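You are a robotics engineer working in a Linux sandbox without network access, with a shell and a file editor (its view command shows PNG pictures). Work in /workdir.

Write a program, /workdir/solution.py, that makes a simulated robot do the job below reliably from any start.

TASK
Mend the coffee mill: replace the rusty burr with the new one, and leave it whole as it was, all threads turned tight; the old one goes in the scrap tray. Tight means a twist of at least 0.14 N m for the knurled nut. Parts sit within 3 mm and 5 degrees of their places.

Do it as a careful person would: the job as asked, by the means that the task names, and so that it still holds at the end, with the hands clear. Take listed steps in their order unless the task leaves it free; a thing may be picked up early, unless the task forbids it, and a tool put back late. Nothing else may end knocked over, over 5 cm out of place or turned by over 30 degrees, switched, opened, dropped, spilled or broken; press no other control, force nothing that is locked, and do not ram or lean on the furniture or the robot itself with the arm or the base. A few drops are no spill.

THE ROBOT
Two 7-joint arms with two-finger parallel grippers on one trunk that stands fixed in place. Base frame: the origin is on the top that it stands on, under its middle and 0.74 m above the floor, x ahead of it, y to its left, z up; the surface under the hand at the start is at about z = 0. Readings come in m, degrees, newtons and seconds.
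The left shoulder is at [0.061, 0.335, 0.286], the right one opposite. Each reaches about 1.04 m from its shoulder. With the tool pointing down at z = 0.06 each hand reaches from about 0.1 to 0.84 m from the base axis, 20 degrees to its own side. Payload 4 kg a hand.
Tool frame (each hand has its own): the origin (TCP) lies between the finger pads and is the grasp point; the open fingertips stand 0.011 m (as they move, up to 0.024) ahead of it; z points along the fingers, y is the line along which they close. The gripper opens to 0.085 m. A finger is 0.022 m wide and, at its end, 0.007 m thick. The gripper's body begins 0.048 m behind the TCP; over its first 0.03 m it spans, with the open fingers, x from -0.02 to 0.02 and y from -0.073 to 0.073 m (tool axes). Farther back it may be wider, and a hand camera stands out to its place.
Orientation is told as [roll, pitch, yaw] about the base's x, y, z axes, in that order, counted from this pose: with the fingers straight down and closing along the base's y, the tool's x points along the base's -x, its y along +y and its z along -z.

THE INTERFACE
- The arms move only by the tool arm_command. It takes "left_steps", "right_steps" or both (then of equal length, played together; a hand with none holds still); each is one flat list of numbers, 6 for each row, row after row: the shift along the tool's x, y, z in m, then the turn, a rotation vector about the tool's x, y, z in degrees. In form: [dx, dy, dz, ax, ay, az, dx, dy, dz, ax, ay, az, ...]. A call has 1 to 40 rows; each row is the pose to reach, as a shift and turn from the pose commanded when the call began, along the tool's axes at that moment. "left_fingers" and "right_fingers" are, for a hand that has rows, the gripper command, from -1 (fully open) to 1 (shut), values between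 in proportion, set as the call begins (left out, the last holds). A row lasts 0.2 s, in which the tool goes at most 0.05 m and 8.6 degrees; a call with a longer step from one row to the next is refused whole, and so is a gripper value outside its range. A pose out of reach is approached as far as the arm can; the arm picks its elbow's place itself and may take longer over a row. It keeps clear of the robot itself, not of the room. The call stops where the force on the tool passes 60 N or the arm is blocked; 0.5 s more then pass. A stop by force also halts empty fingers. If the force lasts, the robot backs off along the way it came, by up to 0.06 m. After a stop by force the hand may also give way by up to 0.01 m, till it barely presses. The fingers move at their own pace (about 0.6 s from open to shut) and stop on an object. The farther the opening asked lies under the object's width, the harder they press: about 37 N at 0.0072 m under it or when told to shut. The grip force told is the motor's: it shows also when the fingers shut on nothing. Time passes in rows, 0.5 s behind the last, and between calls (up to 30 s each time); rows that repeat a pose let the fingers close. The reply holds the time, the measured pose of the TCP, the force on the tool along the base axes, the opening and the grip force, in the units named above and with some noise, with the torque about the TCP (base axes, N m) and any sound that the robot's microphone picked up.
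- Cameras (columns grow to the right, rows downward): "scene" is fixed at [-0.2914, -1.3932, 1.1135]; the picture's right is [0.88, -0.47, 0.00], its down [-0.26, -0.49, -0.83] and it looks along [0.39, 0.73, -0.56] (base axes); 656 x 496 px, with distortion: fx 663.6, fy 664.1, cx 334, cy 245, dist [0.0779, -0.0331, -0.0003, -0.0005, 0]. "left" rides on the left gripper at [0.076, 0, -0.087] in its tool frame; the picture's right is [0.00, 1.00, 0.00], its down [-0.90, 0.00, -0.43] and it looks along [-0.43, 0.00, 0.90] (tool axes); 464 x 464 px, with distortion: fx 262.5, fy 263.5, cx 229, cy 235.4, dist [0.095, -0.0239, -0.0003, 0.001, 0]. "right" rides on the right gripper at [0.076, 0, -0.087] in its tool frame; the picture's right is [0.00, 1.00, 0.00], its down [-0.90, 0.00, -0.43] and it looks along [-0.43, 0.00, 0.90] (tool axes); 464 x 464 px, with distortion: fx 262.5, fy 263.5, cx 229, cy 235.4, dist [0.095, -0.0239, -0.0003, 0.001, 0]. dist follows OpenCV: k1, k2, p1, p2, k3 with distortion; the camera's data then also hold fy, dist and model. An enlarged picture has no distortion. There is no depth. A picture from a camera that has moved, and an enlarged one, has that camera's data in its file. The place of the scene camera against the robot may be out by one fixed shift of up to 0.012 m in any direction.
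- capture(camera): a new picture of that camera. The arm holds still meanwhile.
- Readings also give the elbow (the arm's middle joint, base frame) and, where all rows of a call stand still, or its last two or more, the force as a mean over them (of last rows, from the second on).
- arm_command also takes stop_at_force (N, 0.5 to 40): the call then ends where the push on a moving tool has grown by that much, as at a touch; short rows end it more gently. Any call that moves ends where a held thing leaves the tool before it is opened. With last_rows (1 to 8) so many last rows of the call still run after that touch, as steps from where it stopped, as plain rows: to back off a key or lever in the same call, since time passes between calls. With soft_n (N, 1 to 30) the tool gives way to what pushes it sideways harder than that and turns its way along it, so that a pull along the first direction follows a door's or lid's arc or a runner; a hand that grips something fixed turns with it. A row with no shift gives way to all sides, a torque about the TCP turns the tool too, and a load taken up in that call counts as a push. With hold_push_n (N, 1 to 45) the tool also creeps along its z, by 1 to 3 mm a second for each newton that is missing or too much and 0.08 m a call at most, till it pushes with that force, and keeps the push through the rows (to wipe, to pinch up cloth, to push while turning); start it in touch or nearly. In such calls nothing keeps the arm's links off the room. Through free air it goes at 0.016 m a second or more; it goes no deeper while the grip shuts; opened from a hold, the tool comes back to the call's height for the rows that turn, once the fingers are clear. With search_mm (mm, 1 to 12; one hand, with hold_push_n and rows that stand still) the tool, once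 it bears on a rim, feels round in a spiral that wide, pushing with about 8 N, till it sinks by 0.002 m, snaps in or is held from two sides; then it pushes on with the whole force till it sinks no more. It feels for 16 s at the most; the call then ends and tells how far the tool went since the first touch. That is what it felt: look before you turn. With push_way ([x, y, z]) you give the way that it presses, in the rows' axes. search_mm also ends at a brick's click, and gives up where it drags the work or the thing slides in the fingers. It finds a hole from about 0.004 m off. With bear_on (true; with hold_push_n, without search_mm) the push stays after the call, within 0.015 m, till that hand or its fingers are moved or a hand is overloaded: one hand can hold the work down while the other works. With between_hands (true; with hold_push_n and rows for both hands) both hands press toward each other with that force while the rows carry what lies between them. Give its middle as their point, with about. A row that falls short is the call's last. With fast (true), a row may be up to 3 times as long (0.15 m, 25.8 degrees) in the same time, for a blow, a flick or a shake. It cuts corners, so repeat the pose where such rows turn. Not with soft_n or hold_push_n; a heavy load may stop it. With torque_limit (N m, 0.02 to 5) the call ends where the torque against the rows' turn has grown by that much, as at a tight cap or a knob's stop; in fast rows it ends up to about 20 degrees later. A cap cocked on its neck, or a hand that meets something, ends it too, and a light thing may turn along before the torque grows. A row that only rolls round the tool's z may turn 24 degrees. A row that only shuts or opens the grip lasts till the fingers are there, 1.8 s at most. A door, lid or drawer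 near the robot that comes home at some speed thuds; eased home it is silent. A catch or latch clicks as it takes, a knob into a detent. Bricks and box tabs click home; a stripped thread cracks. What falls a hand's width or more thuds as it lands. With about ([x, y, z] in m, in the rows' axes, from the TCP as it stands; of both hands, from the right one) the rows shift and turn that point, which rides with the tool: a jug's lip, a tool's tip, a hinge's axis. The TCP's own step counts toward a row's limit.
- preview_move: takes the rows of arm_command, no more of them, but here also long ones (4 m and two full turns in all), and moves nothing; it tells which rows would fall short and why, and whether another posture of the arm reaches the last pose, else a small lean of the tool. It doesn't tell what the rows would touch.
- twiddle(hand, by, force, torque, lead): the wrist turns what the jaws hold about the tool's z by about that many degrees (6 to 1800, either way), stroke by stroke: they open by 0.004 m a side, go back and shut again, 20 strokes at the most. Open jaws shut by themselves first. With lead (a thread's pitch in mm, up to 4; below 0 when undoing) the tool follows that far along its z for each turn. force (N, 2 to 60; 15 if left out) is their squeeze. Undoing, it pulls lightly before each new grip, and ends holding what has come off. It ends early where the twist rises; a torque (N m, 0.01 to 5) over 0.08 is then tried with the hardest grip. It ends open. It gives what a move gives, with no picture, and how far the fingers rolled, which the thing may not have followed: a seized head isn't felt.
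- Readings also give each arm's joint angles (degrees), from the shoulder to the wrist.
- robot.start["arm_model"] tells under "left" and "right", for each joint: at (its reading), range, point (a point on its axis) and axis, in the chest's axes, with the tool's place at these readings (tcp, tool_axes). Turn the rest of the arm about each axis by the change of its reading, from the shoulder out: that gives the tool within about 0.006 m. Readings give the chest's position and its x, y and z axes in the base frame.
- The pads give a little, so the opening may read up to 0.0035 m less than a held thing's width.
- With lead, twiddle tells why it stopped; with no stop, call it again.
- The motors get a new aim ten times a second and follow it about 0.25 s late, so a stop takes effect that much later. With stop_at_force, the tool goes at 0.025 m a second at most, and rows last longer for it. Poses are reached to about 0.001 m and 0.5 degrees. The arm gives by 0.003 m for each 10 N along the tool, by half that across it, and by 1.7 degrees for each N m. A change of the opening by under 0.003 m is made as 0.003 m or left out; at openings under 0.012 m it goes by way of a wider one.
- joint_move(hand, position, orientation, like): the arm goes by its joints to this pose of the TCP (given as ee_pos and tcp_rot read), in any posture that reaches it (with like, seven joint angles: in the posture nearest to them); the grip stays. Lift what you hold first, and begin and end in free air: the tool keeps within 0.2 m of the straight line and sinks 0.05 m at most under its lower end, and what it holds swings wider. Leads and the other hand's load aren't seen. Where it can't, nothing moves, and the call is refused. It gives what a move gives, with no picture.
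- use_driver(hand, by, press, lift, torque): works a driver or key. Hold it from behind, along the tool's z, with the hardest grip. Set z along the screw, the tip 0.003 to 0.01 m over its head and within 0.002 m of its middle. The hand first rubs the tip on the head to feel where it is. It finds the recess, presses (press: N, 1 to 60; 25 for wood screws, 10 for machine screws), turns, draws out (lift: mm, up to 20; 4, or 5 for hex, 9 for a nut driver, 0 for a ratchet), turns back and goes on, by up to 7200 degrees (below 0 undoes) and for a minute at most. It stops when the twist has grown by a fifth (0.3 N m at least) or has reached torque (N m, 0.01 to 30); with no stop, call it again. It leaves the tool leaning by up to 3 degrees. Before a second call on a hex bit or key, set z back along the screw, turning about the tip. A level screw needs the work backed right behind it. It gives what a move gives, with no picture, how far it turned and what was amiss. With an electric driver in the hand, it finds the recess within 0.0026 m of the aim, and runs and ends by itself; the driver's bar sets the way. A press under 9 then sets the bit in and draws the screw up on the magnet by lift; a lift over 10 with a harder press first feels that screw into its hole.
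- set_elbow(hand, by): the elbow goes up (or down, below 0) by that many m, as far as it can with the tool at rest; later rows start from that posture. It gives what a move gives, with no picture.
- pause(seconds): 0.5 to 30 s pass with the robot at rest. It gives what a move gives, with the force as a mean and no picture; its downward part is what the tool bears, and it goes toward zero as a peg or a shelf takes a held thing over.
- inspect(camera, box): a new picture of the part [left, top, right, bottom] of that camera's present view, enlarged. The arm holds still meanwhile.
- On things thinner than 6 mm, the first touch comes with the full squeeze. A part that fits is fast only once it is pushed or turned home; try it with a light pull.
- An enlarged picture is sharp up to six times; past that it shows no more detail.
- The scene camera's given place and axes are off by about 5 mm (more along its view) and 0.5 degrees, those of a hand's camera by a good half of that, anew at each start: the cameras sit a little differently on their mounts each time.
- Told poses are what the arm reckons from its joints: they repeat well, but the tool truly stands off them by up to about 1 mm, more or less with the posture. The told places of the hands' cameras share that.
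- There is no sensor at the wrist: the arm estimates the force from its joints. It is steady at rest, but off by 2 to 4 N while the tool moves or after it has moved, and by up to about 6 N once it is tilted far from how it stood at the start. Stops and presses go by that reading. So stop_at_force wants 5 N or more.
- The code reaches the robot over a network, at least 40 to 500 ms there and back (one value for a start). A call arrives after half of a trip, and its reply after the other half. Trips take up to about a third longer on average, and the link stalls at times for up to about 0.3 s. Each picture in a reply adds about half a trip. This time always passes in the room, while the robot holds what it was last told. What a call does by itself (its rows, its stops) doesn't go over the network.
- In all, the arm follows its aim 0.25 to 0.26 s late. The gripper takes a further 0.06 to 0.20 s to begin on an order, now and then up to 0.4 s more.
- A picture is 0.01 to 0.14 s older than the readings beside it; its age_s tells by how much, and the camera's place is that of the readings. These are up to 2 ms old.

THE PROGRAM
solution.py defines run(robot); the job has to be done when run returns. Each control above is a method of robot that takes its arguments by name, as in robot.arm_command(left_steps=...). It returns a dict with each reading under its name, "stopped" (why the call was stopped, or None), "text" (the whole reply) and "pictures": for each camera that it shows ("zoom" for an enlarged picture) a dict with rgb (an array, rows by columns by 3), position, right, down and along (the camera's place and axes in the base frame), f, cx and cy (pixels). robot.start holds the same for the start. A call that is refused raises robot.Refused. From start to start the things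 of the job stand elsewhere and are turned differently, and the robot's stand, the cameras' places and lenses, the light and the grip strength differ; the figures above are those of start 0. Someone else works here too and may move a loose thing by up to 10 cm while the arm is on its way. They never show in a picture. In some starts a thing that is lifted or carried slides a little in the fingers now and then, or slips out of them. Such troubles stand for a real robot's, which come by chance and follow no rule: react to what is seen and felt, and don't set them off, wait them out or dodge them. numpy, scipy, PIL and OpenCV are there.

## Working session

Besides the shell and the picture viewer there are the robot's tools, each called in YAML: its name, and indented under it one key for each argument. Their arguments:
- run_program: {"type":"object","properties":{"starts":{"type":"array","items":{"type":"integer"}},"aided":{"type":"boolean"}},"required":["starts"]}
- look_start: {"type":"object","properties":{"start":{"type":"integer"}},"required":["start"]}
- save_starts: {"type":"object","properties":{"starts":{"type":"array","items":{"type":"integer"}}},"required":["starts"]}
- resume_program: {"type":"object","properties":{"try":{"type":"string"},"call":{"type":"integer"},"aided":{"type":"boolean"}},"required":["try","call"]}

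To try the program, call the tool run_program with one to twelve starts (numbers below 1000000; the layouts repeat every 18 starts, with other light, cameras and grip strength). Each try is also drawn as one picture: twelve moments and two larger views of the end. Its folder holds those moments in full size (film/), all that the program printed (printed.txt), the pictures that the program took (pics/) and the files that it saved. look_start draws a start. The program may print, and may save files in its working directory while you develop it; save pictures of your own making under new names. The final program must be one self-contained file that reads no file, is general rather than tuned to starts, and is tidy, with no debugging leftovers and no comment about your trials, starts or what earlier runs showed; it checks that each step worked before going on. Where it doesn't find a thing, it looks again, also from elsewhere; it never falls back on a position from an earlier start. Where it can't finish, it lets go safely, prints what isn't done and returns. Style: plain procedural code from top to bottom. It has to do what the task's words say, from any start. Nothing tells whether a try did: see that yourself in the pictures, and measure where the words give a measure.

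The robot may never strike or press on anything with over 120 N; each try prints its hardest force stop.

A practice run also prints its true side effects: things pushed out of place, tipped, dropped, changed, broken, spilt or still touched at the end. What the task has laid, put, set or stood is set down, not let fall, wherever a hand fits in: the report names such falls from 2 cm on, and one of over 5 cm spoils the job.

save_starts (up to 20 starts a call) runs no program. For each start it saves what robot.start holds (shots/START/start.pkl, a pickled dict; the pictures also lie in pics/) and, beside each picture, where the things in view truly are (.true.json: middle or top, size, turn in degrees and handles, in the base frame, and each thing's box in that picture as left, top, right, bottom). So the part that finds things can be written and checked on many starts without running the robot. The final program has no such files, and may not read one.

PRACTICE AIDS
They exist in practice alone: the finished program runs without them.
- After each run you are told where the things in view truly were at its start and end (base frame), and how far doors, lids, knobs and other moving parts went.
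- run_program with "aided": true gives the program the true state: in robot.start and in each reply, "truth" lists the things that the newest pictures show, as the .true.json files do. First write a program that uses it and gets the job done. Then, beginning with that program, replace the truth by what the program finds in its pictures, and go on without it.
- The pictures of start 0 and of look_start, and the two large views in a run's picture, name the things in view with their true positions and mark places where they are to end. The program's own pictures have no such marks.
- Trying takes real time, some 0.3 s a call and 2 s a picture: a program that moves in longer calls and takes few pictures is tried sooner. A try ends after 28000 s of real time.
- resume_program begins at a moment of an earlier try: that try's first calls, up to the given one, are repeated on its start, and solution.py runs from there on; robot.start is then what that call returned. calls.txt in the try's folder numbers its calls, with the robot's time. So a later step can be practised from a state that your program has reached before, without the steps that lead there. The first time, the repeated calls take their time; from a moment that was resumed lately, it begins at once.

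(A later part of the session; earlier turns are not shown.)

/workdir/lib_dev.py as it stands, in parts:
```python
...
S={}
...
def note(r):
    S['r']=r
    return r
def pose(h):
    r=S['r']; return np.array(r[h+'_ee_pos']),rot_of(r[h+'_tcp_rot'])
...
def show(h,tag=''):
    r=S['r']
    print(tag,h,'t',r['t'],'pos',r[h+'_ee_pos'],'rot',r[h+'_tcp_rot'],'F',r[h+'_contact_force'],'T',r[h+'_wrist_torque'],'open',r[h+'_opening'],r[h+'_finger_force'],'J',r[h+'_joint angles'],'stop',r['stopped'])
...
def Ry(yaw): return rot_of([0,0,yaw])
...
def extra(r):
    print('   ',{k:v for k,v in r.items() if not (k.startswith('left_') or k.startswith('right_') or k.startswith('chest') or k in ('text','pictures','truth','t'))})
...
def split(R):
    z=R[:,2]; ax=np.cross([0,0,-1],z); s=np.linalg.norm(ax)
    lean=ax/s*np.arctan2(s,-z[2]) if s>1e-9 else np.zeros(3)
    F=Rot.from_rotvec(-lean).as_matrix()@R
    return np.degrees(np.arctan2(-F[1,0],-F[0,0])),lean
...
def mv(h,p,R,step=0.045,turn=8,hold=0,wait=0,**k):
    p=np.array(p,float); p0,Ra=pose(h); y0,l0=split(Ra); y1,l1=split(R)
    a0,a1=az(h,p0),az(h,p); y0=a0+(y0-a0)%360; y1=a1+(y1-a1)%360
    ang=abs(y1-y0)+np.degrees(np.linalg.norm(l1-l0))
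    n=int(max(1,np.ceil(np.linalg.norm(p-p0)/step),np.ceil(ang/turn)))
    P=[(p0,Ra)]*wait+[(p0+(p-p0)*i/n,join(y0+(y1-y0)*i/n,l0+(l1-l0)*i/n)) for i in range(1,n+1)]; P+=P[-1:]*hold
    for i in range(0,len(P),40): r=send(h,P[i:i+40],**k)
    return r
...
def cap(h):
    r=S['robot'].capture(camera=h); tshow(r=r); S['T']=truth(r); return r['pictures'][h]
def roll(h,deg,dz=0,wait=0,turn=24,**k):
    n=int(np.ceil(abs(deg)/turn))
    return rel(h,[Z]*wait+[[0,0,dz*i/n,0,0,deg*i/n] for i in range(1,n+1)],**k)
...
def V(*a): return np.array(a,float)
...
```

```bash
cd /workdir && ls -la && cat lib_dev.py && echo ------------- && cat body.py
```

```text
total 56
drwxr-xr-x  7 agent agent 4096 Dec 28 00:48 .
drwxr-xr-x 22 root  root  4096 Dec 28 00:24 ..
-rw-r--r--  1 agent agent 1555 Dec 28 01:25 body.py
-rw-r--r--  1 agent agent  751 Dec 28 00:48 geo.py
-rw-r--r--  1 agent agent 5284 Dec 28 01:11 lib_dev.py
-rw-r--r--  1 agent agent  852 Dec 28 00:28 mont.py
drwxr-xr-x  2 agent agent 4096 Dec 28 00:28 my
drwxr-xr-x  2 agent agent 4096 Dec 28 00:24 pics
drwxr-xr-x 12 agent agent 4096 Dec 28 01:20 runs
drwxr-xr-x 20 agent agent 4096 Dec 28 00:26 shots
-rw-r--r--  1 agent agent 6839 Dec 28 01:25 solution.py
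drwxr-xr-x  3 agent agent 4096 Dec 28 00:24 start0
import numpy as np, cv2, pickle
from scipy.spatial.transform import Rotation as Rot
R0=np.diag([-1.,1,-1])
S={}
def rot_of(rpy): return Rot.from_euler('xyz',rpy,degrees=True).as_matrix()@R0
def rpy_of(R): return Rot.from_matrix(R@R0).as_euler('xyz',degrees=True)
def note(r):
    S['r']=r
    return r
def pose(h):
    r=S['r']; return np.array(r[h+'_ee_pos']),rot_of(r[h+'_tcp_rot'])
def rows_to(h,p,R,step=0.04,turn=8.0):
    p0,Ra=pose(h)
    d=Ra.T@(np.array(p)-p0); w=np.degrees(Rot.from_matrix(Ra.T@R).as_rotvec())
    n=int(max(1,np.ceil(np.linalg.norm(d)/step),np.ceil(np.linalg.norm(w)/turn)))
    return [float(v) for i in range(1,n+1) for v in list(d*i/n)+list(w*i/n)]
def go(h,p,R,step=0.04,turn=8.0,hold=0,**k):
    rows=rows_to(h,p,R,step,turn)
    rows+=rows[-6:]*hold
    if 'fingers' in k: k[h+'_fingers']=k.pop('fingers')
    r=note(S['robot'].arm_command(**{h+'_steps':rows},**k))
    return r
def show(h,tag=''):
    r=S['r']
    print(tag,h,'t',r['t'],'pos',r[h+'_ee_pos'],'rot',r[h+'_tcp_rot'],'F',r[h+'_contact_force'],'T',r[h+'_wrist_torque'],'open',r[h+'_opening'],r[h+'_finger_force'],'J',r[h+'_joint angles'],'stop',r['stopped'])
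def truth(r=None):
    r=r or S['r']
    return {t['name']:t for t in r.get('truth',[])}
def look_R(cam,target,right_hint):
    a=np.array(target,float)-cam; a/=np.linalg.norm(a)
    y=np.array(right_hint,float); y-=a*(y@a); y/=np.linalg.norm(y)
    dn=np.cross(a,y)
    C=np.array([[0,1,0],[-0.903,0,-0.429],[-0.429,0,0.903]]).T
    W=np.array([y,dn,a]).T
    R=W@np.linalg.inv(C); u,_,v=np.linalg.svd(R); R=u@v
    return np.array(cam)-R@np.array([0.076,0,-0.087]),R
def Ry(yaw): return rot_of([0,0,yaw])
def zoom_at(cam,P,half,c=None):
    c=c or S['robot'].capture(camera=cam)['pictures'][cam]
    d=np.array(P)-c['position']; z=d@c['along']
    x=(d@c['right'])/z; y=(d@c['down'])/z; r2=x*x+y*y; k=1+c['dist'][0]*r2+c['dist'][1]*r2*r2
    u=c['cx']+c['f']*x*k; v=c['cy']+c['fy']*y*k
    H,W=c['rgb'].shape[:2]
    u=np.clip(u,half,W-half); v=np.clip(v,half,H-half)
    return S['robot'].inspect(camera=cam,box=[int(u-half),int(v-half),int(u+half),int(v+half)])
def tshow(names=('coffee mill','knurled nut','mill crank','copper hopper','rusty burr','new burr'),r=None):
    T=truth(r)
    print('   TRUTH',' | '.join(f"{n.split()[-1] if n!='new burr' else 'new'} {T[n]['centre']} y{T[n]['yaw']} t{T[n]['tilt']} {T[n]['foot_top_z']}" for n in names if n in T))
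def extra(r):
    print('   ',{k:v for k,v in r.items() if not (k.startswith('left_') or k.startswith('right_') or k.startswith('chest') or k in ('text','pictures','truth','t'))})
def turn_to(h,p,y0,y1):
    n=int(abs(y1-y0)//120)+1; p0=pose(h)[0]
    for i in range(1,n+1): go(h,p0+(np.array(p)-p0)*i/n,Ry(y0+(y1-y0)*i/n))
SH={'left':np.array([0.061,0.335,0.286]),'right':np.array([0.061,-0.335,0.286])}
def az(h,p): return np.degrees(np.arctan2(p[1]-SH[h][1],p[0]-SH[h][0]))
def split(R):
    z=R[:,2]; ax=np.cross([0,0,-1],z); s=np.linalg.norm(ax)
    lean=ax/s*np.arctan2(s,-z[2]) if s>1e-9 else np.zeros(3)
    F=Rot.from_rotvec(-lean).as_matrix()@R
    return np.degrees(np.arctan2(-F[1,0],-F[0,0])),lean
def join(yaw,lean): return Rot.from_rotvec(lean).as_matrix()@Ry(yaw)
def send(h,poses,fingers=None,**k):
    p0,Ra=pose(h); rows=[]
    for p,R in poses: rows+=list(Ra.T@(p-p0))+list(np.degrees(Rot.from_matrix(Ra.T@R).as_rotvec()))
    if fingers is not None: k[h+'_fingers']=float(np.clip(1-2*fingers/0.085,-1,1))
    return note(S['robot'].arm_command(**{h+'_steps':[float(v) for v in rows]},**k))
def mv(h,p,R,step=0.045,turn=8,hold=0,wait=0,**k):
    p=np.array(p,float); p0,Ra=pose(h); y0,l0=split(Ra); y1,l1=split(R)
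    a0,a1=az(h,p0),az(h,p); y0=a0+(y0-a0)%360; y1=a1+(y1-a1)%360
    ang=abs(y1-y0)+np.degrees(np.linalg.norm(l1-l0))
    n=int(max(1,np.ceil(np.linalg.norm(p-p0)/step),np.ceil(ang/turn)))
    P=[(p0,Ra)]*wait+[(p0+(p-p0)*i/n,join(y0+(y1-y0)*i/n,l0+(l1-l0)*i/n)) for i in range(1,n+1)]; P+=P[-1:]*hold
    for i in range(0,len(P),40): r=send(h,P[i:i+40],**k)
    return r
def settle(h,p,R,tol=0.0003,n=4,verbose=False):
    for i in range(n):
        q,Q=pose(h); e=np.linalg.norm(q-p); a=np.degrees(Rot.from_matrix(Q.T@R).magnitude())
        if verbose: print('     settle',np.round((q-p)*1000,1),round(a,2))
        if e<tol and a<0.25: break
        mv(h,p,R)
def rel(h,rows,fingers=None,**k):
    if fingers is not None: k[h+'_fingers']=float(np.clip(1-2*fingers/0.085,-1,1))
    return note(S['robot'].arm_command(**{h+'_steps':[float(v) for r in rows for v in r]},**k))
Z=[0]*6
def cap(h):
    r=S['robot'].capture(camera=h); tshow(r=r); S['T']=truth(r); return r['pictures'][h]
def roll(h,deg,dz=0,wait=0,turn=24,**k):
    n=int(np.ceil(abs(deg)/turn))
    return rel(h,[Z]*wait+[[0,0,dz*i/n,0,0,deg*i/n] for i in range(1,n+1)],**k)
def Rtilt(yaw,ax=0,ay=0): return Ry(yaw)@Rot.from_rotvec([ax,ay,0],degrees=True).as_matrix()
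def V(*a): return np.array(a,float)
def up(h,dz,**k):
    p,R=pose(h); return mv(h,p+[0,0,dz],R,**k)
def elbow(h):
    r=note(S['robot'].set_elbow(hand=h,by=0.3)); show(h,'elbow'); print('      ',r[h+'_elbow'])
def down_to(h,p,R,force=6):
    p=np.array(p,float)
    mv(h,p+[0,0,0.006],R,hold=1); show(h,'above')
    mv(h,p+[0,0,-0.001],R,step=0.002,stop_at_force=force,hold=1); show(h,'touch')
-------------
def run(robot):
    S['robot']=robot; note(robot.start)
    h='right'; M=V(0.306,-0.002,0); my=-112; by=-120
    for mode,off,offy,dy in (('s',-1.5,0,0),('s',1,1,4),('w',-1.5,0,0),('w',1,1,5),('w',0,-2,-7),('w',0,0,0)):
        T=S.get('T'); 
        if T: by=-120+(T['new burr']['yaw']+120+45)%90-45
        P=M+off/1000*Ry(by)[:,0]+offy/1000*Ry(by)[:,1]
        mv(h,P+[0,0,0.228],Ry(by+dy)); mv(h,P+[0,0,0.222],Ry(by+dy),hold=1); show(h,f'{mode} off {off} {offy} {dy}')
        if mode=='s':
            r=rel(h,[Z]*3,hold_push_n=8,search_mm=3); show(h,'   search'); extra(r); cap(h)
        else:
            r=rel(h,[Z]*6,hold_push_n=5); show(h,'   push'); extra(r)
            rows=[[0.0015*min(1,i/10)*np.cos(i*0.9),0.0015*min(1,i/10)*np.sin(i*0.9),0,0,0,8*np.sin(i*2*np.pi/12)] for i in range(1,24)]+[Z]*2
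            r=rel(h,rows,hold_push_n=5); show(h,'   wiggle'); extra(r); cap(h)
    mv(h,pose(h)[0]+[0,0,0.001],Ry(my),turn=3); show(h); cap(h)
    rel(h,[Z],fingers=0.045); up(h,0.05); c=cap(h); zoom_at(h,M+[0,0,0.195],45,c)
    N=V(0.31,-0.159,0); yn=az(h,N)+200
    mv(h,N+[0,0,0.26],Ry(yn)); mv(h,N+[0,0,0.0255],Ry(yn),hold=1); rel(h,[Z],fingers=0.02); show(h); up(h,0.23); cap(h)
    mv(h,M+[0,0,0.245],Ry(az(h,M)+180),hold=1); elbow(h); roll(h,-110); 
    mv(h,M+[0,0,0.234],pose(h)[1],hold=1); show(h)
    r=rel(h,[Z]*6,hold_push_n=4); show(h,'push'); cap(h)
    for i in range(3):
        roll(h,220,hold_push_n=4,wait=3 if i else 0,fingers=0.02); show(h,'on'); cap(h)
        roll(h,-220,wait=2,fingers=0.04); show(h,'back'); cap(h)
```

```bash
cd /workdir && cat geo.py && cat mont.py && ls runs && ls runs/011_start0 && tail -20 runs/011_start0/calls.txt
```

```text
import json,numpy as np,cv2
def load(f):
    c=json.load(open(f[:-4]+'.json'))
    for k in ('position','right','down','along'): c[k]=np.array(c[k])
    c['rgb']=cv2.imread(f)[:,:,::-1].copy(); return c
def ray(c,u,v):
    if 'dist' in c:
        K=np.array([[c['f'],0,c['cx']],[0,c['fy'],c['cy']],[0,0,1]])
        x,y=cv2.undistortPoints(np.array([[[u,v]]],float),K,np.array(c['dist'],float))[0,0]
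    else: x,y=(u-c['cx'])/c['f'],(v-c['cy'])/c['f']
    d=c['along']+x*c['right']+y*c['down']; return d/np.linalg.norm(d)
def onz(c,u,v,z):
    d=ray(c,u,v); return c['position']+d*(z-c['position'][2])/d[2]
def sil(c,u,v,M):
    d=ray(c,u,v); o=c['position']; t=((M[:2]-o[:2])@d[:2])/(d[:2]@d[:2]); P=o+t*d
    return np.linalg.norm(P[:2]-M[:2]),P[2]
import sys,cv2,numpy as np,glob,os
def mont(files,out,cols=3,size=500,rot=False):
    ims=[]
    for f in files:
        i=cv2.imread(f) if isinstance(f,str) else f
        if rot: i=np.ascontiguousarray(i[::-1,::-1])
        s=size/max(i.shape[:2]); i=cv2.resize(i,None,fx=s,fy=s,interpolation=cv2.INTER_CUBIC if s>1 else cv2.INTER_AREA)
        c=np.zeros((size,size,3),np.uint8); c[:min(size,i.shape[0]),:min(size,i.shape[1])]=i[:size,:size]
        if isinstance(f,str): cv2.putText(c,os.path.basename(f)[:-4],(3,14),0,0.45,(0,255,255),1)
        ims.append(c)
    while len(ims)%cols: ims.append(np.zeros_like(ims[0]))
    cv2.imwrite(out,np.vstack([np.hstack(ims[i:i+cols]) for i in range(0,len(ims),cols)]))
if __name__=='__main__':
    a=sys.argv[1:]; rot=False
    if a[0]=='-r': rot=True; a=a[1:]
    mont(a[3:],a[0],int(a[1]),int(a[2]),rot)
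002_start0
003_start0
004_start5
005_start5
006_start5
007_start5
008_start0
009_start0
010_start0
011_start0
calls.txt
film
film.png
pics
printed.txt
solution.py
234 291.6 s capture
235 292.9 s arm_command
236 294.8 s arm_command
237 294.9 s capture
238 296.1 s arm_command
239 298.0 s arm_command
240 298.1 s capture
241 299.5 s arm_command
242 300.5 s arm_command
243 300.7 s capture
244 300.9 s inspect
245 303.2 s arm_command
246 305.2 s arm_command
247 306.9 s arm_command
248 308.8 s arm_command
249 308.9 s capture
250 313.0 s arm_command
251 314.5 s set_elbow
252 314.6 s capture
253 314.8 s inspect
```

```bash
cd /workdir && cat lib_dev.py body.py > solution.py && tail -5 solution.py
```

```text
    mv(h,M+[0,0,0.234],pose(h)[1],hold=1); show(h)
    r=rel(h,[Z]*6,hold_push_n=4); show(h,'push'); cap(h)
    for i in range(3):
        roll(h,220,hold_push_n=4,wait=3 if i else 0,fingers=0.02); show(h,'on'); cap(h)
        roll(h,-220,wait=2,fingers=0.04); show(h,'back'); cap(h)
```

resume_program:
  try: "runs/011_start0"
  call: 222
  aided: true

```text
start 0: the program ran to its end; ended at 389 s after 57 calls; force stops 0; side effects: none; picture: runs/012_start0/film.png
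truly, at the start (base frame, m): coffee mill middle [0.306, -0.002, 0.103], turned -112.0 degrees; grounds drawer middle [0.289, 0.004, 0.044], turned -112.0 degrees; new burr middle [0.2, 0.155, 0.041], turned -74.0 degrees; copper hopper middle [0.306, -0.002, 0.144], turned -112.0 degrees; mill crank middle [0.29, -0.043, 0.201], turned -112.0 degrees; knurled nut middle [0.306, -0.002, 0.205], turned -112.0 degrees; rusty burr middle [0.306, -0.002, 0.154], turned -112.0 degrees; leaflet middle [0.537, -0.244, 0.133], turned -85.0 degrees; stoneware weight middle [0.345, 0.253, 0.013], turned -90.0 degrees; screw lid middle [0.255, 0.325, 0.022], turned -90.0 degrees
truly, at the end (base frame, m): coffee mill middle [0.306, -0.002, 0.103], turned -112.0 degrees; grounds drawer middle [0.289, 0.004, 0.044], turned -112.0 degrees; new burr middle [0.306, -0.002, 0.154], turned -22.0 degrees; copper hopper middle [0.306, -0.002, 0.144], turned -109.0 degrees; mill crank middle [0.289, -0.043, 0.2], turned -112.0 degrees; knurled nut middle [0.306, -0.002, 0.209], turned 98.0 degrees; rusty burr middle [0.776, -0.036, 0.041], turned -152.0 degrees; stoneware weight middle [0.345, 0.253, 0.013], turned -90.0 degrees; leaflet middle [0.537, -0.244, 0.133], turned -85.0 degrees; screw lid middle [0.255, 0.325, 0.022], turned -90.0 degrees; jar of red cabbage middle [0.295, 0.46, 0.07], turned -90.0 degrees; press grid middle [0.36, 0.34, 0.016], turned -90.0 degrees; airlock cup middle [0.37, 0.624, 0.049], turned -90.0 degrees; grommet middle [0.37, 0.573, 0.036], turned -90.0 degrees; sealing ring middle [0.26, 0.6, 0.019], turned -90.0 degrees
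4] y-22.0 t0 [0.113, 0.195]
back right t 362.9 pos [0.3063, -0.002, 0.2276] rot [0.2, 0.0, -16.1] F [-0.1, 0.1, 0.2] T [0.14, 0.08, -0.12] open 0.04 0.1 J [7.3, 58.4, -99.6, 98.4, 57.5, 93.5, 54.5] stop None
   TRUTH mill [0.306, -0.002, 0.103] y-112.0 t0 [0.0, 0.206] | nut [0.306, -0.002, 0.21] y179.0 t0 [0.201, 0.219] | crank [0.289, -0.043, 0.2] y-112.0 t4 [0.177, 0.223] | hopper [0.306, -0.002, 0.144] y-109.0 t0 [0.113, 0.176] | burr [0.776, -0.036, 0.041] y-152.0 t0 [0.0, 0.082] | new [0.306, -0.002, 0.154] y-22.0 t0 [0.113, 0.195]
on right t 370.8 pos [0.3066, -0.0027, 0.2268] rot [0.0, -0.1, 123.4] F [0.1, -2.0, 2.7] T [0.08, 0.23, 0.0] open 0.0268 35.5 J [25.6, 22.9, -37.7, 98.9, 15.3, 63.5, -124.5] stop None
   TRUTH mill [0.306, -0.002, 0.103] y-112.0 t0 [0.0, 0.206] | nut [0.306, -0.002, 0.209] y-42.0 t0 [0.2, 0.219] | crank [0.289, -0.043, 0.2] y-112.0 t4 [0.177, 0.223] | hopper [0.306, -0.002, 0.144] y-109.0 t0 [0.113, 0.176] | new [0.306, -0.002, 0.154] y-22.0 t0 [0.113, 0.195]
back right t 375.5 pos [0.3057, -0.0023, 0.2255] rot [0.2, 0.2, -16.1] F [0.4, 0.8, 0.8] T [-0.05, 0.06, 0.0] open 0.0404 0.1 J [7.2, 58.3, -99.2, 98.5, 57.3, 93.0, 54.5] stop None
   TRUTH mill [0.306, -0.002, 0.103] y-112.0 t0 [0.0, 0.206] | nut [0.306, -0.002, 0.21] y-42.0 t0 [0.201, 0.219] | crank [0.289, -0.043, 0.2] y-112.0 t4 [0.177, 0.223] | hopper [0.306, -0.002, 0.144] y-109.0 t0 [0.113, 0.176] | burr [0.776, -0.036, 0.041] y-152.0 t0 [0.0, 0.082] | new [0.306, -0.002, 0.154] y-22.0 t0 [0.113, 0.195]
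on right t 383.6 pos [0.3066, -0.0031, 0.2248] rot [0.1, 0.2, 123.5] F [0.4, -0.6, 3.7] T [-0.09, 0.07, 0.08] open 0.028 35.7 J [26.0, 23.0, -37.2, 98.9, 15.5, 63.4, -124.7] stop None
   TRUTH mill [0.306, -0.002, 0.103] y-112.0 t0 [0.0, 0.206] | nut [0.306, -0.002, 0.209] y98.0 t0 [0.2, 0.218] | crank [0.289, -0.043, 0.2] y-112.0 t4 [0.177, 0.223] | hopper [0.306, -0.002, 0.144] y-109.0 t0 [0.113, 0.176] | new [0.306, -0.002, 0.154] y-22.0 t0 [0.113, 0.195]
back right t 388.3 pos [0.3062, -0.0024, 0.2241] rot [-0.1, 0.3, -16.2] F [0.7, -0.3, 1.6] T [0.12, 0.17, 0.08] open 0.04 0.0 J [7.2, 58.3, -98.7, 98.4, 57.1, 92.8, 54.8] stop None
   TRUTH mill [0.306, -0.002, 0.103] y-112.0 t0 [0.0, 0.206] | nut [0.306, -0.002, 0.209] y98.0 t0 [0.2, 0.218] | crank [0.289, -0.043, 0.2] y-112.0 t4 [0.177, 0.223] | hopper [0.306, -0.002, 0.144] y-109.0 t0 [0.113, 0.176] | burr [0.776, -0.036, 0.041] y-152.0 t0 [0.0, 0.082] | new [0.306, -0.002, 0.154] y-22.0 t0 [0.113, 0.195]
```

```bash
cd /workdir && grep -v "TRUTH" runs/012_start0/printed.txt | cut -c1-260; grep TRUTH runs/012_start0/printed.txt | sed 's/| hopper.*| new/| new/' | cut -c1-260
```

```text
s off -1.5 0 0 right t 279.7 pos [0.3044, -0.004, 0.222] rot [0.3, 0.0, -119.9] F [1.0, -1.5, -0.1] T [0.4, 0.09, 0.05] open 0.024 36.7 J [37.6, 20.0, -20.9, 100.2, 8.3, 61.3, -1.2] stop None
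   search right t 282.4 pos [0.3059, -0.0018, 0.2097] rot [0.3, -0.3, -119.9] F [1.0, -0.1, 2.8] T [0.26, 0.07, 0.0] open 0.024 36.8 J [38.0, 21.4, -20.6, 100.8, 8.9, 59.7, -1.8] stop stopped in row 3 (right hand): it sank and bears again, or is held from two 
    {'stopped': 'stopped in row 3 (right hand): it sank and bears again, or is held from two sides; the commanded pose is now the measured one', "right joints allow a turn about the tool's z of": [190.0, -230.0], 'the right tool went since the first touch': [0
s off 1 1 4 right t 284.5 pos [0.3078, -0.0012, 0.2217] rot [0.0, -0.1, -115.9] F [-0.2, 0.7, 1.2] T [-0.03, 0.1, 0.01] open 0.024 37.1 J [36.8, 20.7, -21.8, 99.4, 8.6, 61.6, 2.7] stop None
   search right t 291.5 pos [0.3062, -0.0025, 0.2096] rot [0.3, 0.8, -116.9] F [0.9, 0.4, 0.1] T [0.16, 0.05, -0.02] open 0.024 36.7 J [37.0, 20.7, -21.5, 101.9, 9.0, 58.2, 1.3] stop stopped in row 3 (right hand): it sank and bears again, or is held from two s
    {'stopped': 'stopped in row 3 (right hand): it sank and bears again, or is held from two sides; the commanded pose is now the measured one', "right joints allow a turn about the tool's z of": [250.0, -230.0], 'the right tool went since the first touch': [-
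w off -1.5 0 0 right t 293.5 pos [0.3052, -0.0031, 0.2214] rot [0.0, -0.2, -116.8] F [0.2, -0.4, -0.2] T [0.31, 0.11, -0.14] open 0.024 36.9 J [36.9, 20.4, -21.7, 99.8, 8.4, 61.6, 1.8] stop None
   push right t 295.4 pos [0.3058, -0.0024, 0.2188] rot [0.0, 0.0, -116.9] F [2.2, 2.0, 3.6] T [0.24, 0.23, -0.09] open 0.024 36.9 J [36.9, 20.6, -21.6, 100.2, 8.5, 60.8, 1.7] stop None
    {'stopped': None, "right joints allow a turn about the tool's z of": [250.0, -230.0]}
   wiggle right t 301.0 pos [0.3058, -0.0021, 0.2184] rot [0.0, 0.2, -117.1] F [2.2, 2.4, 4.9] T [0.21, 0.21, -0.22] open 0.024 37.0 J [36.8, 20.5, -21.7, 100.3, 8.5, 60.6, 1.5] stop None
    {'stopped': None, "right joints allow a turn about the tool's z of": [250.0, -230.0]}
w off 1 1 5 right t 303.1 pos [0.3084, -0.0015, 0.2225] rot [0.0, 0.1, -112.0] F [-0.4, -0.7, 0.3] T [0.11, -0.06, -0.04] open 0.024 37.2 J [35.8, 20.7, -22.8, 99.4, 8.9, 61.5, 6.5] stop None
   push right t 304.9 pos [0.3076, -0.0012, 0.2201] rot [-0.1, 0.0, -111.9] F [-1.2, -0.6, 4.3] T [0.01, -0.08, -0.08] open 0.024 36.8 J [36.0, 20.9, -22.8, 99.6, 9.0, 61.3, 6.3] stop None
    {'stopped': None, "right joints allow a turn about the tool's z of": [200.0, -230.0]}
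   wiggle right t 310.6 pos [0.3071, -0.0013, 0.2093] rot [0.1, 0.2, -111.9] F [-1.0, -0.5, 4.5] T [-0.07, 0.01, 0.16] open 0.024 37.1 J [36.2, 21.5, -22.6, 101.0, 9.5, 59.2, 5.8] stop None
    {'stopped': None, "right joints allow a turn about the tool's z of": [260.0, -230.0]}
w off 0 -2 -7 right t 312.6 pos [0.3038, -0.0009, 0.2225] rot [0.0, -0.2, -116.1] F [1.4, -2.2, 0.0] T [0.55, 0.27, -0.05] open 0.024 36.1 J [37.1, 20.5, -22.0, 99.6, 8.6, 61.8, 2.0] stop None
   push right t 314.5 pos [0.3042, -0.0006, 0.2212] rot [0.1, -0.1, -116.2] F [0.1, -1.4, 4.0] T [0.35, 0.15, -0.02] open 0.024 36.8 J [37.1, 20.6, -21.9, 99.7, 8.7, 61.5, 1.9] stop None
    {'stopped': None, "right joints allow a turn about the tool's z of": [250.0, -230.0]}
   wiggle right t 320.1 pos [0.3058, -0.0017, 0.2168] rot [0.3, 0.1, -116.1] F [5.4, -1.4, 1.0] T [0.21, 0.21, 0.02] open 0.024 37.1 J [37.0, 20.8, -21.8, 100.4, 9.0, 60.5, 1.9] stop None
    {'stopped': None, "right joints allow a turn about the tool's z of": [250.0, -230.0]}
w off 0 0 0 right t 322.2 pos [0.3066, -0.0015, 0.2218] rot [-0.3, 0.2, -116.2] F [-1.0, -0.3, 1.3] T [0.2, -0.08, -0.01] open 0.024 36.7 J [36.3, 20.5, -22.0, 99.8, 8.3, 61.2, 2.8] stop None
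   push right t 324.0 pos [0.3065, -0.0019, 0.2169] rot [-0.3, 0.2, -116.1] F [0.8, 0.1, 1.5] T [0.13, 0.14, -0.1] open 0.024 36.5 J [36.4, 20.8, -22.0, 100.3, 8.5, 60.4, 2.6] stop None
    {'stopped': None, "right joints allow a turn about the tool's z of": [250.0, -230.0]}
   wiggle right t 329.6 pos [0.3071, -0.0014, 0.2095] rot [-0.1, 0.1, -116.2] F [0.2, -0.6, 5.9] T [-0.04, 0.21, -0.11] open 0.024 36.7 J [36.7, 21.5, -21.8, 100.9, 9.0, 59.3, 2.0] stop None
    {'stopped': None, "right joints allow a turn about the tool's z of": [250.0, -230.0]}
 right t 330.8 pos [0.3067, -0.0012, 0.2095] rot [0.0, 0.1, -112.3] F [0.1, -1.5, 3.6] T [0.3, 0.03, -0.1] open 0.024 37.2 J [36.2, 21.5, -22.7, 101.0, 9.4, 59.2, 5.5] stop None
 right t 340.8 pos [0.3096, -0.1581, 0.0266] rot [0.1, 0.1, -124.6] F [0.1, -0.5, 0.4] T [0.17, 0.08, 0.05] open 0.028 36.3 J [29.0, 32.8, -7.1, 133.2, 15.8, 14.5, 5.1] stop None
elbow right t 346.1 pos [0.3069, -0.0029, 0.2452] rot [0.1, -0.2, -126.6] F [0.3, 0.5, -1.3] T [-0.01, 0.25, -0.12] open 0.028 36.5 J [35.0, 19.3, -24.0, 96.9, 8.6, 65.7, -8.0] stop None
       [0.1751, -0.2571, 0.684]
 right t 349.5 pos [0.306, -0.0023, 0.2336] rot [-0.1, 0.2, -16.5] F [0.7, -0.6, 1.9] T [0.1, -0.07, -0.04] open 0.028 36.4 J [6.0, 46.2, -86.2, 97.4, 46.4, 82.2, 64.8] stop None
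push right t 351.3 pos [0.3058, -0.0027, 0.231] rot [-0.1, 0.2, -16.5] F [-0.1, 0.2, 1.4] T [0.13, 0.03, -0.02] open 0.028 36.6 J [6.0, 46.4, -86.0, 97.7, 46.6, 81.8, 64.7] stop None
on right t 357.8 pos [0.3066, -0.003, 0.2278] rot [-0.1, 0.2, 123.3] F [2.7, -3.0, 2.7] T [-0.32, 0.24, 0.02] open 0.028 36.4 J [34.9, 20.3, -24.3, 99.1, 9.5, 62.6, -119.0] stop None
back right t 362.9 pos [0.3063, -0.002, 0.2276] rot [0.2, 0.0, -16.1] F [-0.1, 0.1, 0.2] T [0.14, 0.08, -0.12] open 0.04 0.1 J [7.3, 58.4, -99.6, 98.4, 57.5, 93.5, 54.5] stop None
on right t 370.8 pos [0.3066, -0.0027, 0.2268] rot [0.0, -0.1, 123.4] F [0.1, -2.0, 2.7] T [0.08, 0.23, 0.0] open 0.0268 35.5 J [25.6, 22.9, -37.7, 98.9, 15.3, 63.5, -124.5] stop None
back right t 375.5 pos [0.3057, -0.0023, 0.2255] rot [0.2, 0.2, -16.1] F [0.4, 0.8, 0.8] T [-0.05, 0.06, 0.0] open 0.0404 0.1 J [7.2, 58.3, -99.2, 98.5, 57.3, 93.0, 54.5] stop None
on right t 383.6 pos [0.3066, -0.0031, 0.2248] rot [0.1, 0.2, 123.5] F [0.4, -0.6, 3.7] T [-0.09, 0.07, 0.08] open 0.028 35.7 J [26.0, 23.0, -37.2, 98.9, 15.5, 63.4, -124.7] stop None
back right t 388.3 pos [0.3062, -0.0024, 0.2241] rot [-0.1, 0.3, -16.2] F [0.7, -0.3, 1.6] T [0.12, 0.17, 0.08] open 0.04 0.0 J [7.2, 58.3, -98.7, 98.4, 57.1, 92.8, 54.8] stop None
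   TRUTH mill [0.306, -0.002, 0.103] y-112.0 t0 [0.0, 0.206] | nut [0.31, -0.159, 0.009] y-67.0 t0 [0.0, 0.018] | crank [0.284, -0.04, 0.202] y-120.0 t0 [0.183, 0.222] | new [0.306, -0.003, 0.154] y-30.0 t0 [0.113, 0.195]
   TRUTH mill [0.306, -0.002, 0.103] y-112.0 t0 [0.0, 0.206] | nut [0.31, -0.159, 0.009] y-67.0 t0 [0.0, 0.018] | crank [0.286, -0.042, 0.202] y-117.0 t1 [0.182, 0.222] | new [0.306, -0.003, 0.154] y-27.0 t1 [0.113, 0.195]
   TRUTH mill [0.306, -0.002, 0.103] y-112.0 t0 [0.0, 0.206] | nut [0.31, -0.159, 0.009] y-67.0 t0 [0.0, 0.018] | crank [0.286, -0.041, 0.211] y-117.0 t0 [0.192, 0.23] | new [0.306, -0.003, 0.154] y-27.0 t0 [0.113, 0.195]
   TRUTH mill [0.306, -0.002, 0.103] y-112.0 t0 [0.0, 0.206] | nut [0.31, -0.159, 0.009] y-67.0 t0 [0.0, 0.018] | crank [0.291, -0.042, 0.202] y-112.0 t0 [0.183, 0.221] | new [0.307, -0.002, 0.154] y-19.0 t0 [0.113, 0.195]
   TRUTH mill [0.306, -0.002, 0.103] y-112.0 t0 [0.0, 0.206] | nut [0.31, -0.159, 0.009] y-67.0 t0 [0.0, 0.018] | crank [0.286, -0.041, 0.209] y-116.0 t0 [0.19, 0.229] | new [0.306, -0.002, 0.154] y-26.0 t0 [0.113, 0.195]
   TRUTH mill [0.306, -0.002, 0.103] y-112.0 t0 [0.0, 0.206] | nut [0.31, -0.159, 0.009] y-67.0 t0 [0.0, 0.018] | crank [0.287, -0.041, 0.202] y-116.0 t0 [0.183, 0.221] | new [0.306, -0.002, 0.154] y-23.0 t0 [0.113, 0.195]
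   TRUTH mill [0.306, -0.002, 0.103] y-112.0 t0 [0.0, 0.206] | nut [0.31, -0.159, 0.009] y-67.0 t0 [0.0, 0.018] | crank [0.29, -0.042, 0.202] y-112.0 t0 [0.183, 0.221] | new [0.306, -0.002, 0.154] y-23.0 t0 [0.113, 0.195]
   TRUTH mill [0.306, -0.002, 0.103] y-112.0 t0 [0.0, 0.206] | nut [0.31, -0.159, 0.009] y-67.0 t0 [0.0, 0.018] | crank [0.289, -0.043, 0.2] y-112.0 t4 [0.177, 0.223] | new [0.306, -0.002, 0.154] y-23.0 t0 [0.113, 0.195]
   TRUTH mill [0.306, -0.002, 0.103] y-112.0 t0 [0.0, 0.206] | nut [0.309, -0.159, 0.239] y-68.0 t0 [0.23, 0.248] | crank [0.289, -0.043, 0.2] y-112.0 t4 [0.177, 0.223] | new [0.306, -0.002, 0.154] y-23.0 t0 [0.113, 0.195]
   TRUTH mill [0.306, -0.002, 0.103] y-112.0 t0 [0.0, 0.206] | nut [0.307, -0.003, 0.214] y40.0 t0 [0.205, 0.223] | crank [0.289, -0.043, 0.2] y-112.0 t4 [0.177, 0.223] | new [0.306, -0.002, 0.154] y-23.0 t0 [0.113, 0.195]
   TRUTH mill [0.306, -0.002, 0.103] y-112.0 t0 [0.0, 0.206] | nut [0.306, -0.002, 0.21] y179.0 t0 [0.201, 0.219] | crank [0.289, -0.043, 0.2] y-112.0 t4 [0.177, 0.223] | new [0.306, -0.002, 0.154] y-22.0 t0 [0.113, 0.195]
   TRUTH mill [0.306, -0.002, 0.103] y-112.0 t0 [0.0, 0.206] | nut [0.306, -0.002, 0.21] y179.0 t0 [0.201, 0.219] | crank [0.289, -0.043, 0.2] y-112.0 t4 [0.177, 0.223] | new [0.306, -0.002, 0.154] y-22.0 t0 [0.113, 0.195]
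   TRUTH mill [0.306, -0.002, 0.103] y-112.0 t0 [0.0, 0.206] | nut [0.306, -0.002, 0.209] y-42.0 t0 [0.2, 0.219] | crank [0.289, -0.043, 0.2] y-112.0 t4 [0.177, 0.223] | new [0.306, -0.002, 0.154] y-22.0 t0 [0.113, 0.195]
   TRUTH mill [0.306, -0.002, 0.103] y-112.0 t0 [0.0, 0.206] | nut [0.306, -0.002, 0.21] y-42.0 t0 [0.201, 0.219] | crank [0.289, -0.043, 0.2] y-112.0 t4 [0.177, 0.223] | new [0.306, -0.002, 0.154] y-22.0 t0 [0.113, 0.195]
   TRUTH mill [0.306, -0.002, 0.103] y-112.0 t0 [0.0, 0.206] | nut [0.306, -0.002, 0.209] y98.0 t0 [0.2, 0.218] | crank [0.289, -0.043, 0.2] y-112.0 t4 [0.177, 0.223] | new [0.306, -0.002, 0.154] y-22.0 t0 [0.113, 0.195]
   TRUTH mill [0.306, -0.002, 0.103] y-112.0 t0 [0.0, 0.206] | nut [0.306, -0.002, 0.209] y98.0 t0 [0.2, 0.218] | crank [0.289, -0.043, 0.2] y-112.0 t4 [0.177, 0.223] | new [0.306, -0.002, 0.154] y-22.0 t0 [0.113, 0.195]
```

```bash
cd /workdir && tail -3 runs/012_start0/calls.txt; head -3 runs/012_start0/calls.txt; cat > body.py <<'EOF'
def run(robot):
    S['robot']=robot; note(robot.start)
    h='right'; M=V(0.306,-0.002,0); my=-112; by=-120
    R=pose(h)[1]
    for i in range(8):
        z=max(0.2215,0.2255-0.00072*i)
        mv(h,M+[0,0,z],Ry(split(pose(h)[1])[0]))
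        r=roll(h,240,dz=0.00067,wait=3,fingers=0.02,torque_limit=0.3); show(h,'on'); extra(r); cap(h)
        if r['stopped']: print(r['text']); break
        roll(h,-240,wait=2,fingers=0.04); show(h,'back')
EOF
cat lib_dev.py body.py > solution.py
```

```text
277 383.7 s capture
278 388.3 s arm_command
279 388.4 s capture
1 1.8 s arm_command
2 3.4 s arm_command
3 3.5 s capture
```

resume_program:
  try: "runs/012_start0"
  call: 279
  aided: true

```text
start 0: the program ran to its end; ended at 460 s after 27 calls; force stops 0; side effects: handmill nut is still touched; picture: runs/013_start0/film.png
truly, at the start (base frame, m): coffee mill middle [0.306, -0.002, 0.103], turned -112.0 degrees; grounds drawer middle [0.289, 0.004, 0.044], turned -112.0 degrees; new burr middle [0.2, 0.155, 0.041], turned -74.0 degrees; copper hopper middle [0.306, -0.002, 0.144], turned -112.0 degrees; mill crank middle [0.29, -0.043, 0.201], turned -112.0 degrees; knurled nut middle [0.306, -0.002, 0.205], turned -112.0 degrees; rusty burr middle [0.306, -0.002, 0.154], turned -112.0 degrees; leaflet middle [0.537, -0.244, 0.133], turned -85.0 degrees; stoneware weight middle [0.345, 0.253, 0.013], turned -90.0 degrees; screw lid middle [0.255, 0.325, 0.022], turned -90.0 degrees
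truly, at the end (base frame, m): coffee mill middle [0.306, -0.002, 0.103], turned -112.0 degrees; new burr middle [0.306, -0.002, 0.154], turned -23.0 degrees; copper hopper middle [0.306, -0.002, 0.144], turned -109.0 degrees; mill crank middle [0.289, -0.042, 0.201], turned -114.0 degrees; knurled nut middle [0.306, -0.002, 0.205], turned 2.0 degrees; stoneware weight middle [0.345, 0.253, 0.013], turned -90.0 degrees; leaflet middle [0.537, -0.244, 0.133], turned -85.0 degrees; screw lid middle [0.255, 0.325, 0.022], turned -90.0 degrees; jar of red cabbage middle [0.295, 0.46, 0.07], turned -90.0 degrees; press grid middle [0.36, 0.34, 0.016], turned -90.0 degrees; airlock cup middle [0.37, 0.624, 0.049], turned -90.0 degrees; grommet middle [0.37, 0.573, 0.036], turned -90.0 degrees; sealing ring middle [0.26, 0.6, 0.019], turned -90.0 degrees
 t 451.5 pos [0.3066, -0.0041, 0.2216] rot [-0.4, 0.4, 103.0] F [-0.6, -5.0, 1.8] T [0.02, 0.13, -0.14] open 0.0272 35.9 J [101.8, 33.7, 75.6, 102.2, -34.0, 71.5, -94.1] stop None
    {'stopped': None, "right joints allow a turn about the tool's z of": [110.0, -310.0]}
   TRUTH mill [0.306, -0.002, 0.103] y-112.0 t0 [0.0, 0.206] | nut [0.306, -0.002, 0.205] y87.0 t0 [0.196, 0.214] | crank [0.289, -0.042, 0.201] y-114.0 t2 [0.179, 0.222] | hopper [0.306, -0.002, 0.144] y-109.0 t0 [0.113, 0.176] | new [0.306, -0.002, 0.154] y-23.0 t0 [0.113, 0.195]
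back right t 456.6 pos [0.3063, -0.0018, 0.2214] rot [0.2, -0.1, -16.3] F [0.8, -0.3, 2.3] T [0.15, 0.16, -0.14] open 0.0404 0.0 J [7.2, 57.6, -97.7, 99.0, 57.0, 91.5, 54.8] stop None
on right t 460.2 pos [0.3066, -0.0014, 0.2209] rot [0.1, -0.2, -107.0] F [-2.2, -0.3, 0.7] T [0.13, -0.17, -0.03] open 0.0276 36.8 J [27.0, 23.2, -36.2, 99.2, 15.3, 62.7, 5.0] stop stopped in row 8 (right hand): the torque grew by the amount asked; the commanded pose is now the measured one
    {'stopped': 'stopped in row 8 (right hand): the torque grew by the amount asked; the commanded pose is now the measured one', "right joints allow a turn about the tool's z of": [200.0, -220.0], 'stopped in row 8 (right hand)': 'the torque grew by the amount asked; the commanded pose is now the measured one'}
   TRUTH mill [0.306, -0.002, 0.103] y-112.0 t0 [0.0, 0.206] | nut [0.306, -0.002, 0.205] y2.0 t0 [0.196, 0.214] | crank [0.289, -0.042, 0.201] y-114.0 t2 [0.18, 0.222] | hopper [0.306, -0.002, 0.144] y-109.0 t0 [0.113, 0.176] | new [0.306, -0.002, 0.154] y-23.0 t0 [0.113, 0.195]
t: 460.2
left_ee_pos: [0.2494, 0.5, 0.4504]
left_tcp_rot: [0.0, -0.1, 81.1]
left_contact_force: [-0.4, -0.4, 2.0]
left_wrist_torque: [-0.08, -0.05, 0.07]
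left_opening: 0.0852
left_finger_force: 0.0
left_joint angles: [-18.6, -8.6, 18.8, 87.6, 2.8, 100.5, 136.6]
left_elbow: [0.0012, 0.316, 0.702]
right_ee_pos: [0.3066, -0.0014, 0.2209]
right_tcp_rot: [0.1, -0.2, -107.0]
right_contact_force: [-2.2, -0.3, 0.7]
right_wrist_torque: [0.13, -0.17, -0.03]
right_opening: 0.0276
right_finger_force: 36.8
right_joint angles: [27.0, 23.2, -36.2, 99.2, 15.3, 62.7, 5.0]
right_elbow: [0.208, -0.262, 0.674]
right joints allow a turn about the tool's z of: [200.0, -220.0]
chest position: [0.0, 0.0002, 0.2856]
chest axes: [[1.0, 0.0, 0.0], [0.0, 1.0, 0.0], [0.0, 0.0, 1.0]]
stopped in row 8 (right hand): the torque grew by the amount asked; the commanded pose is now the measured one
```

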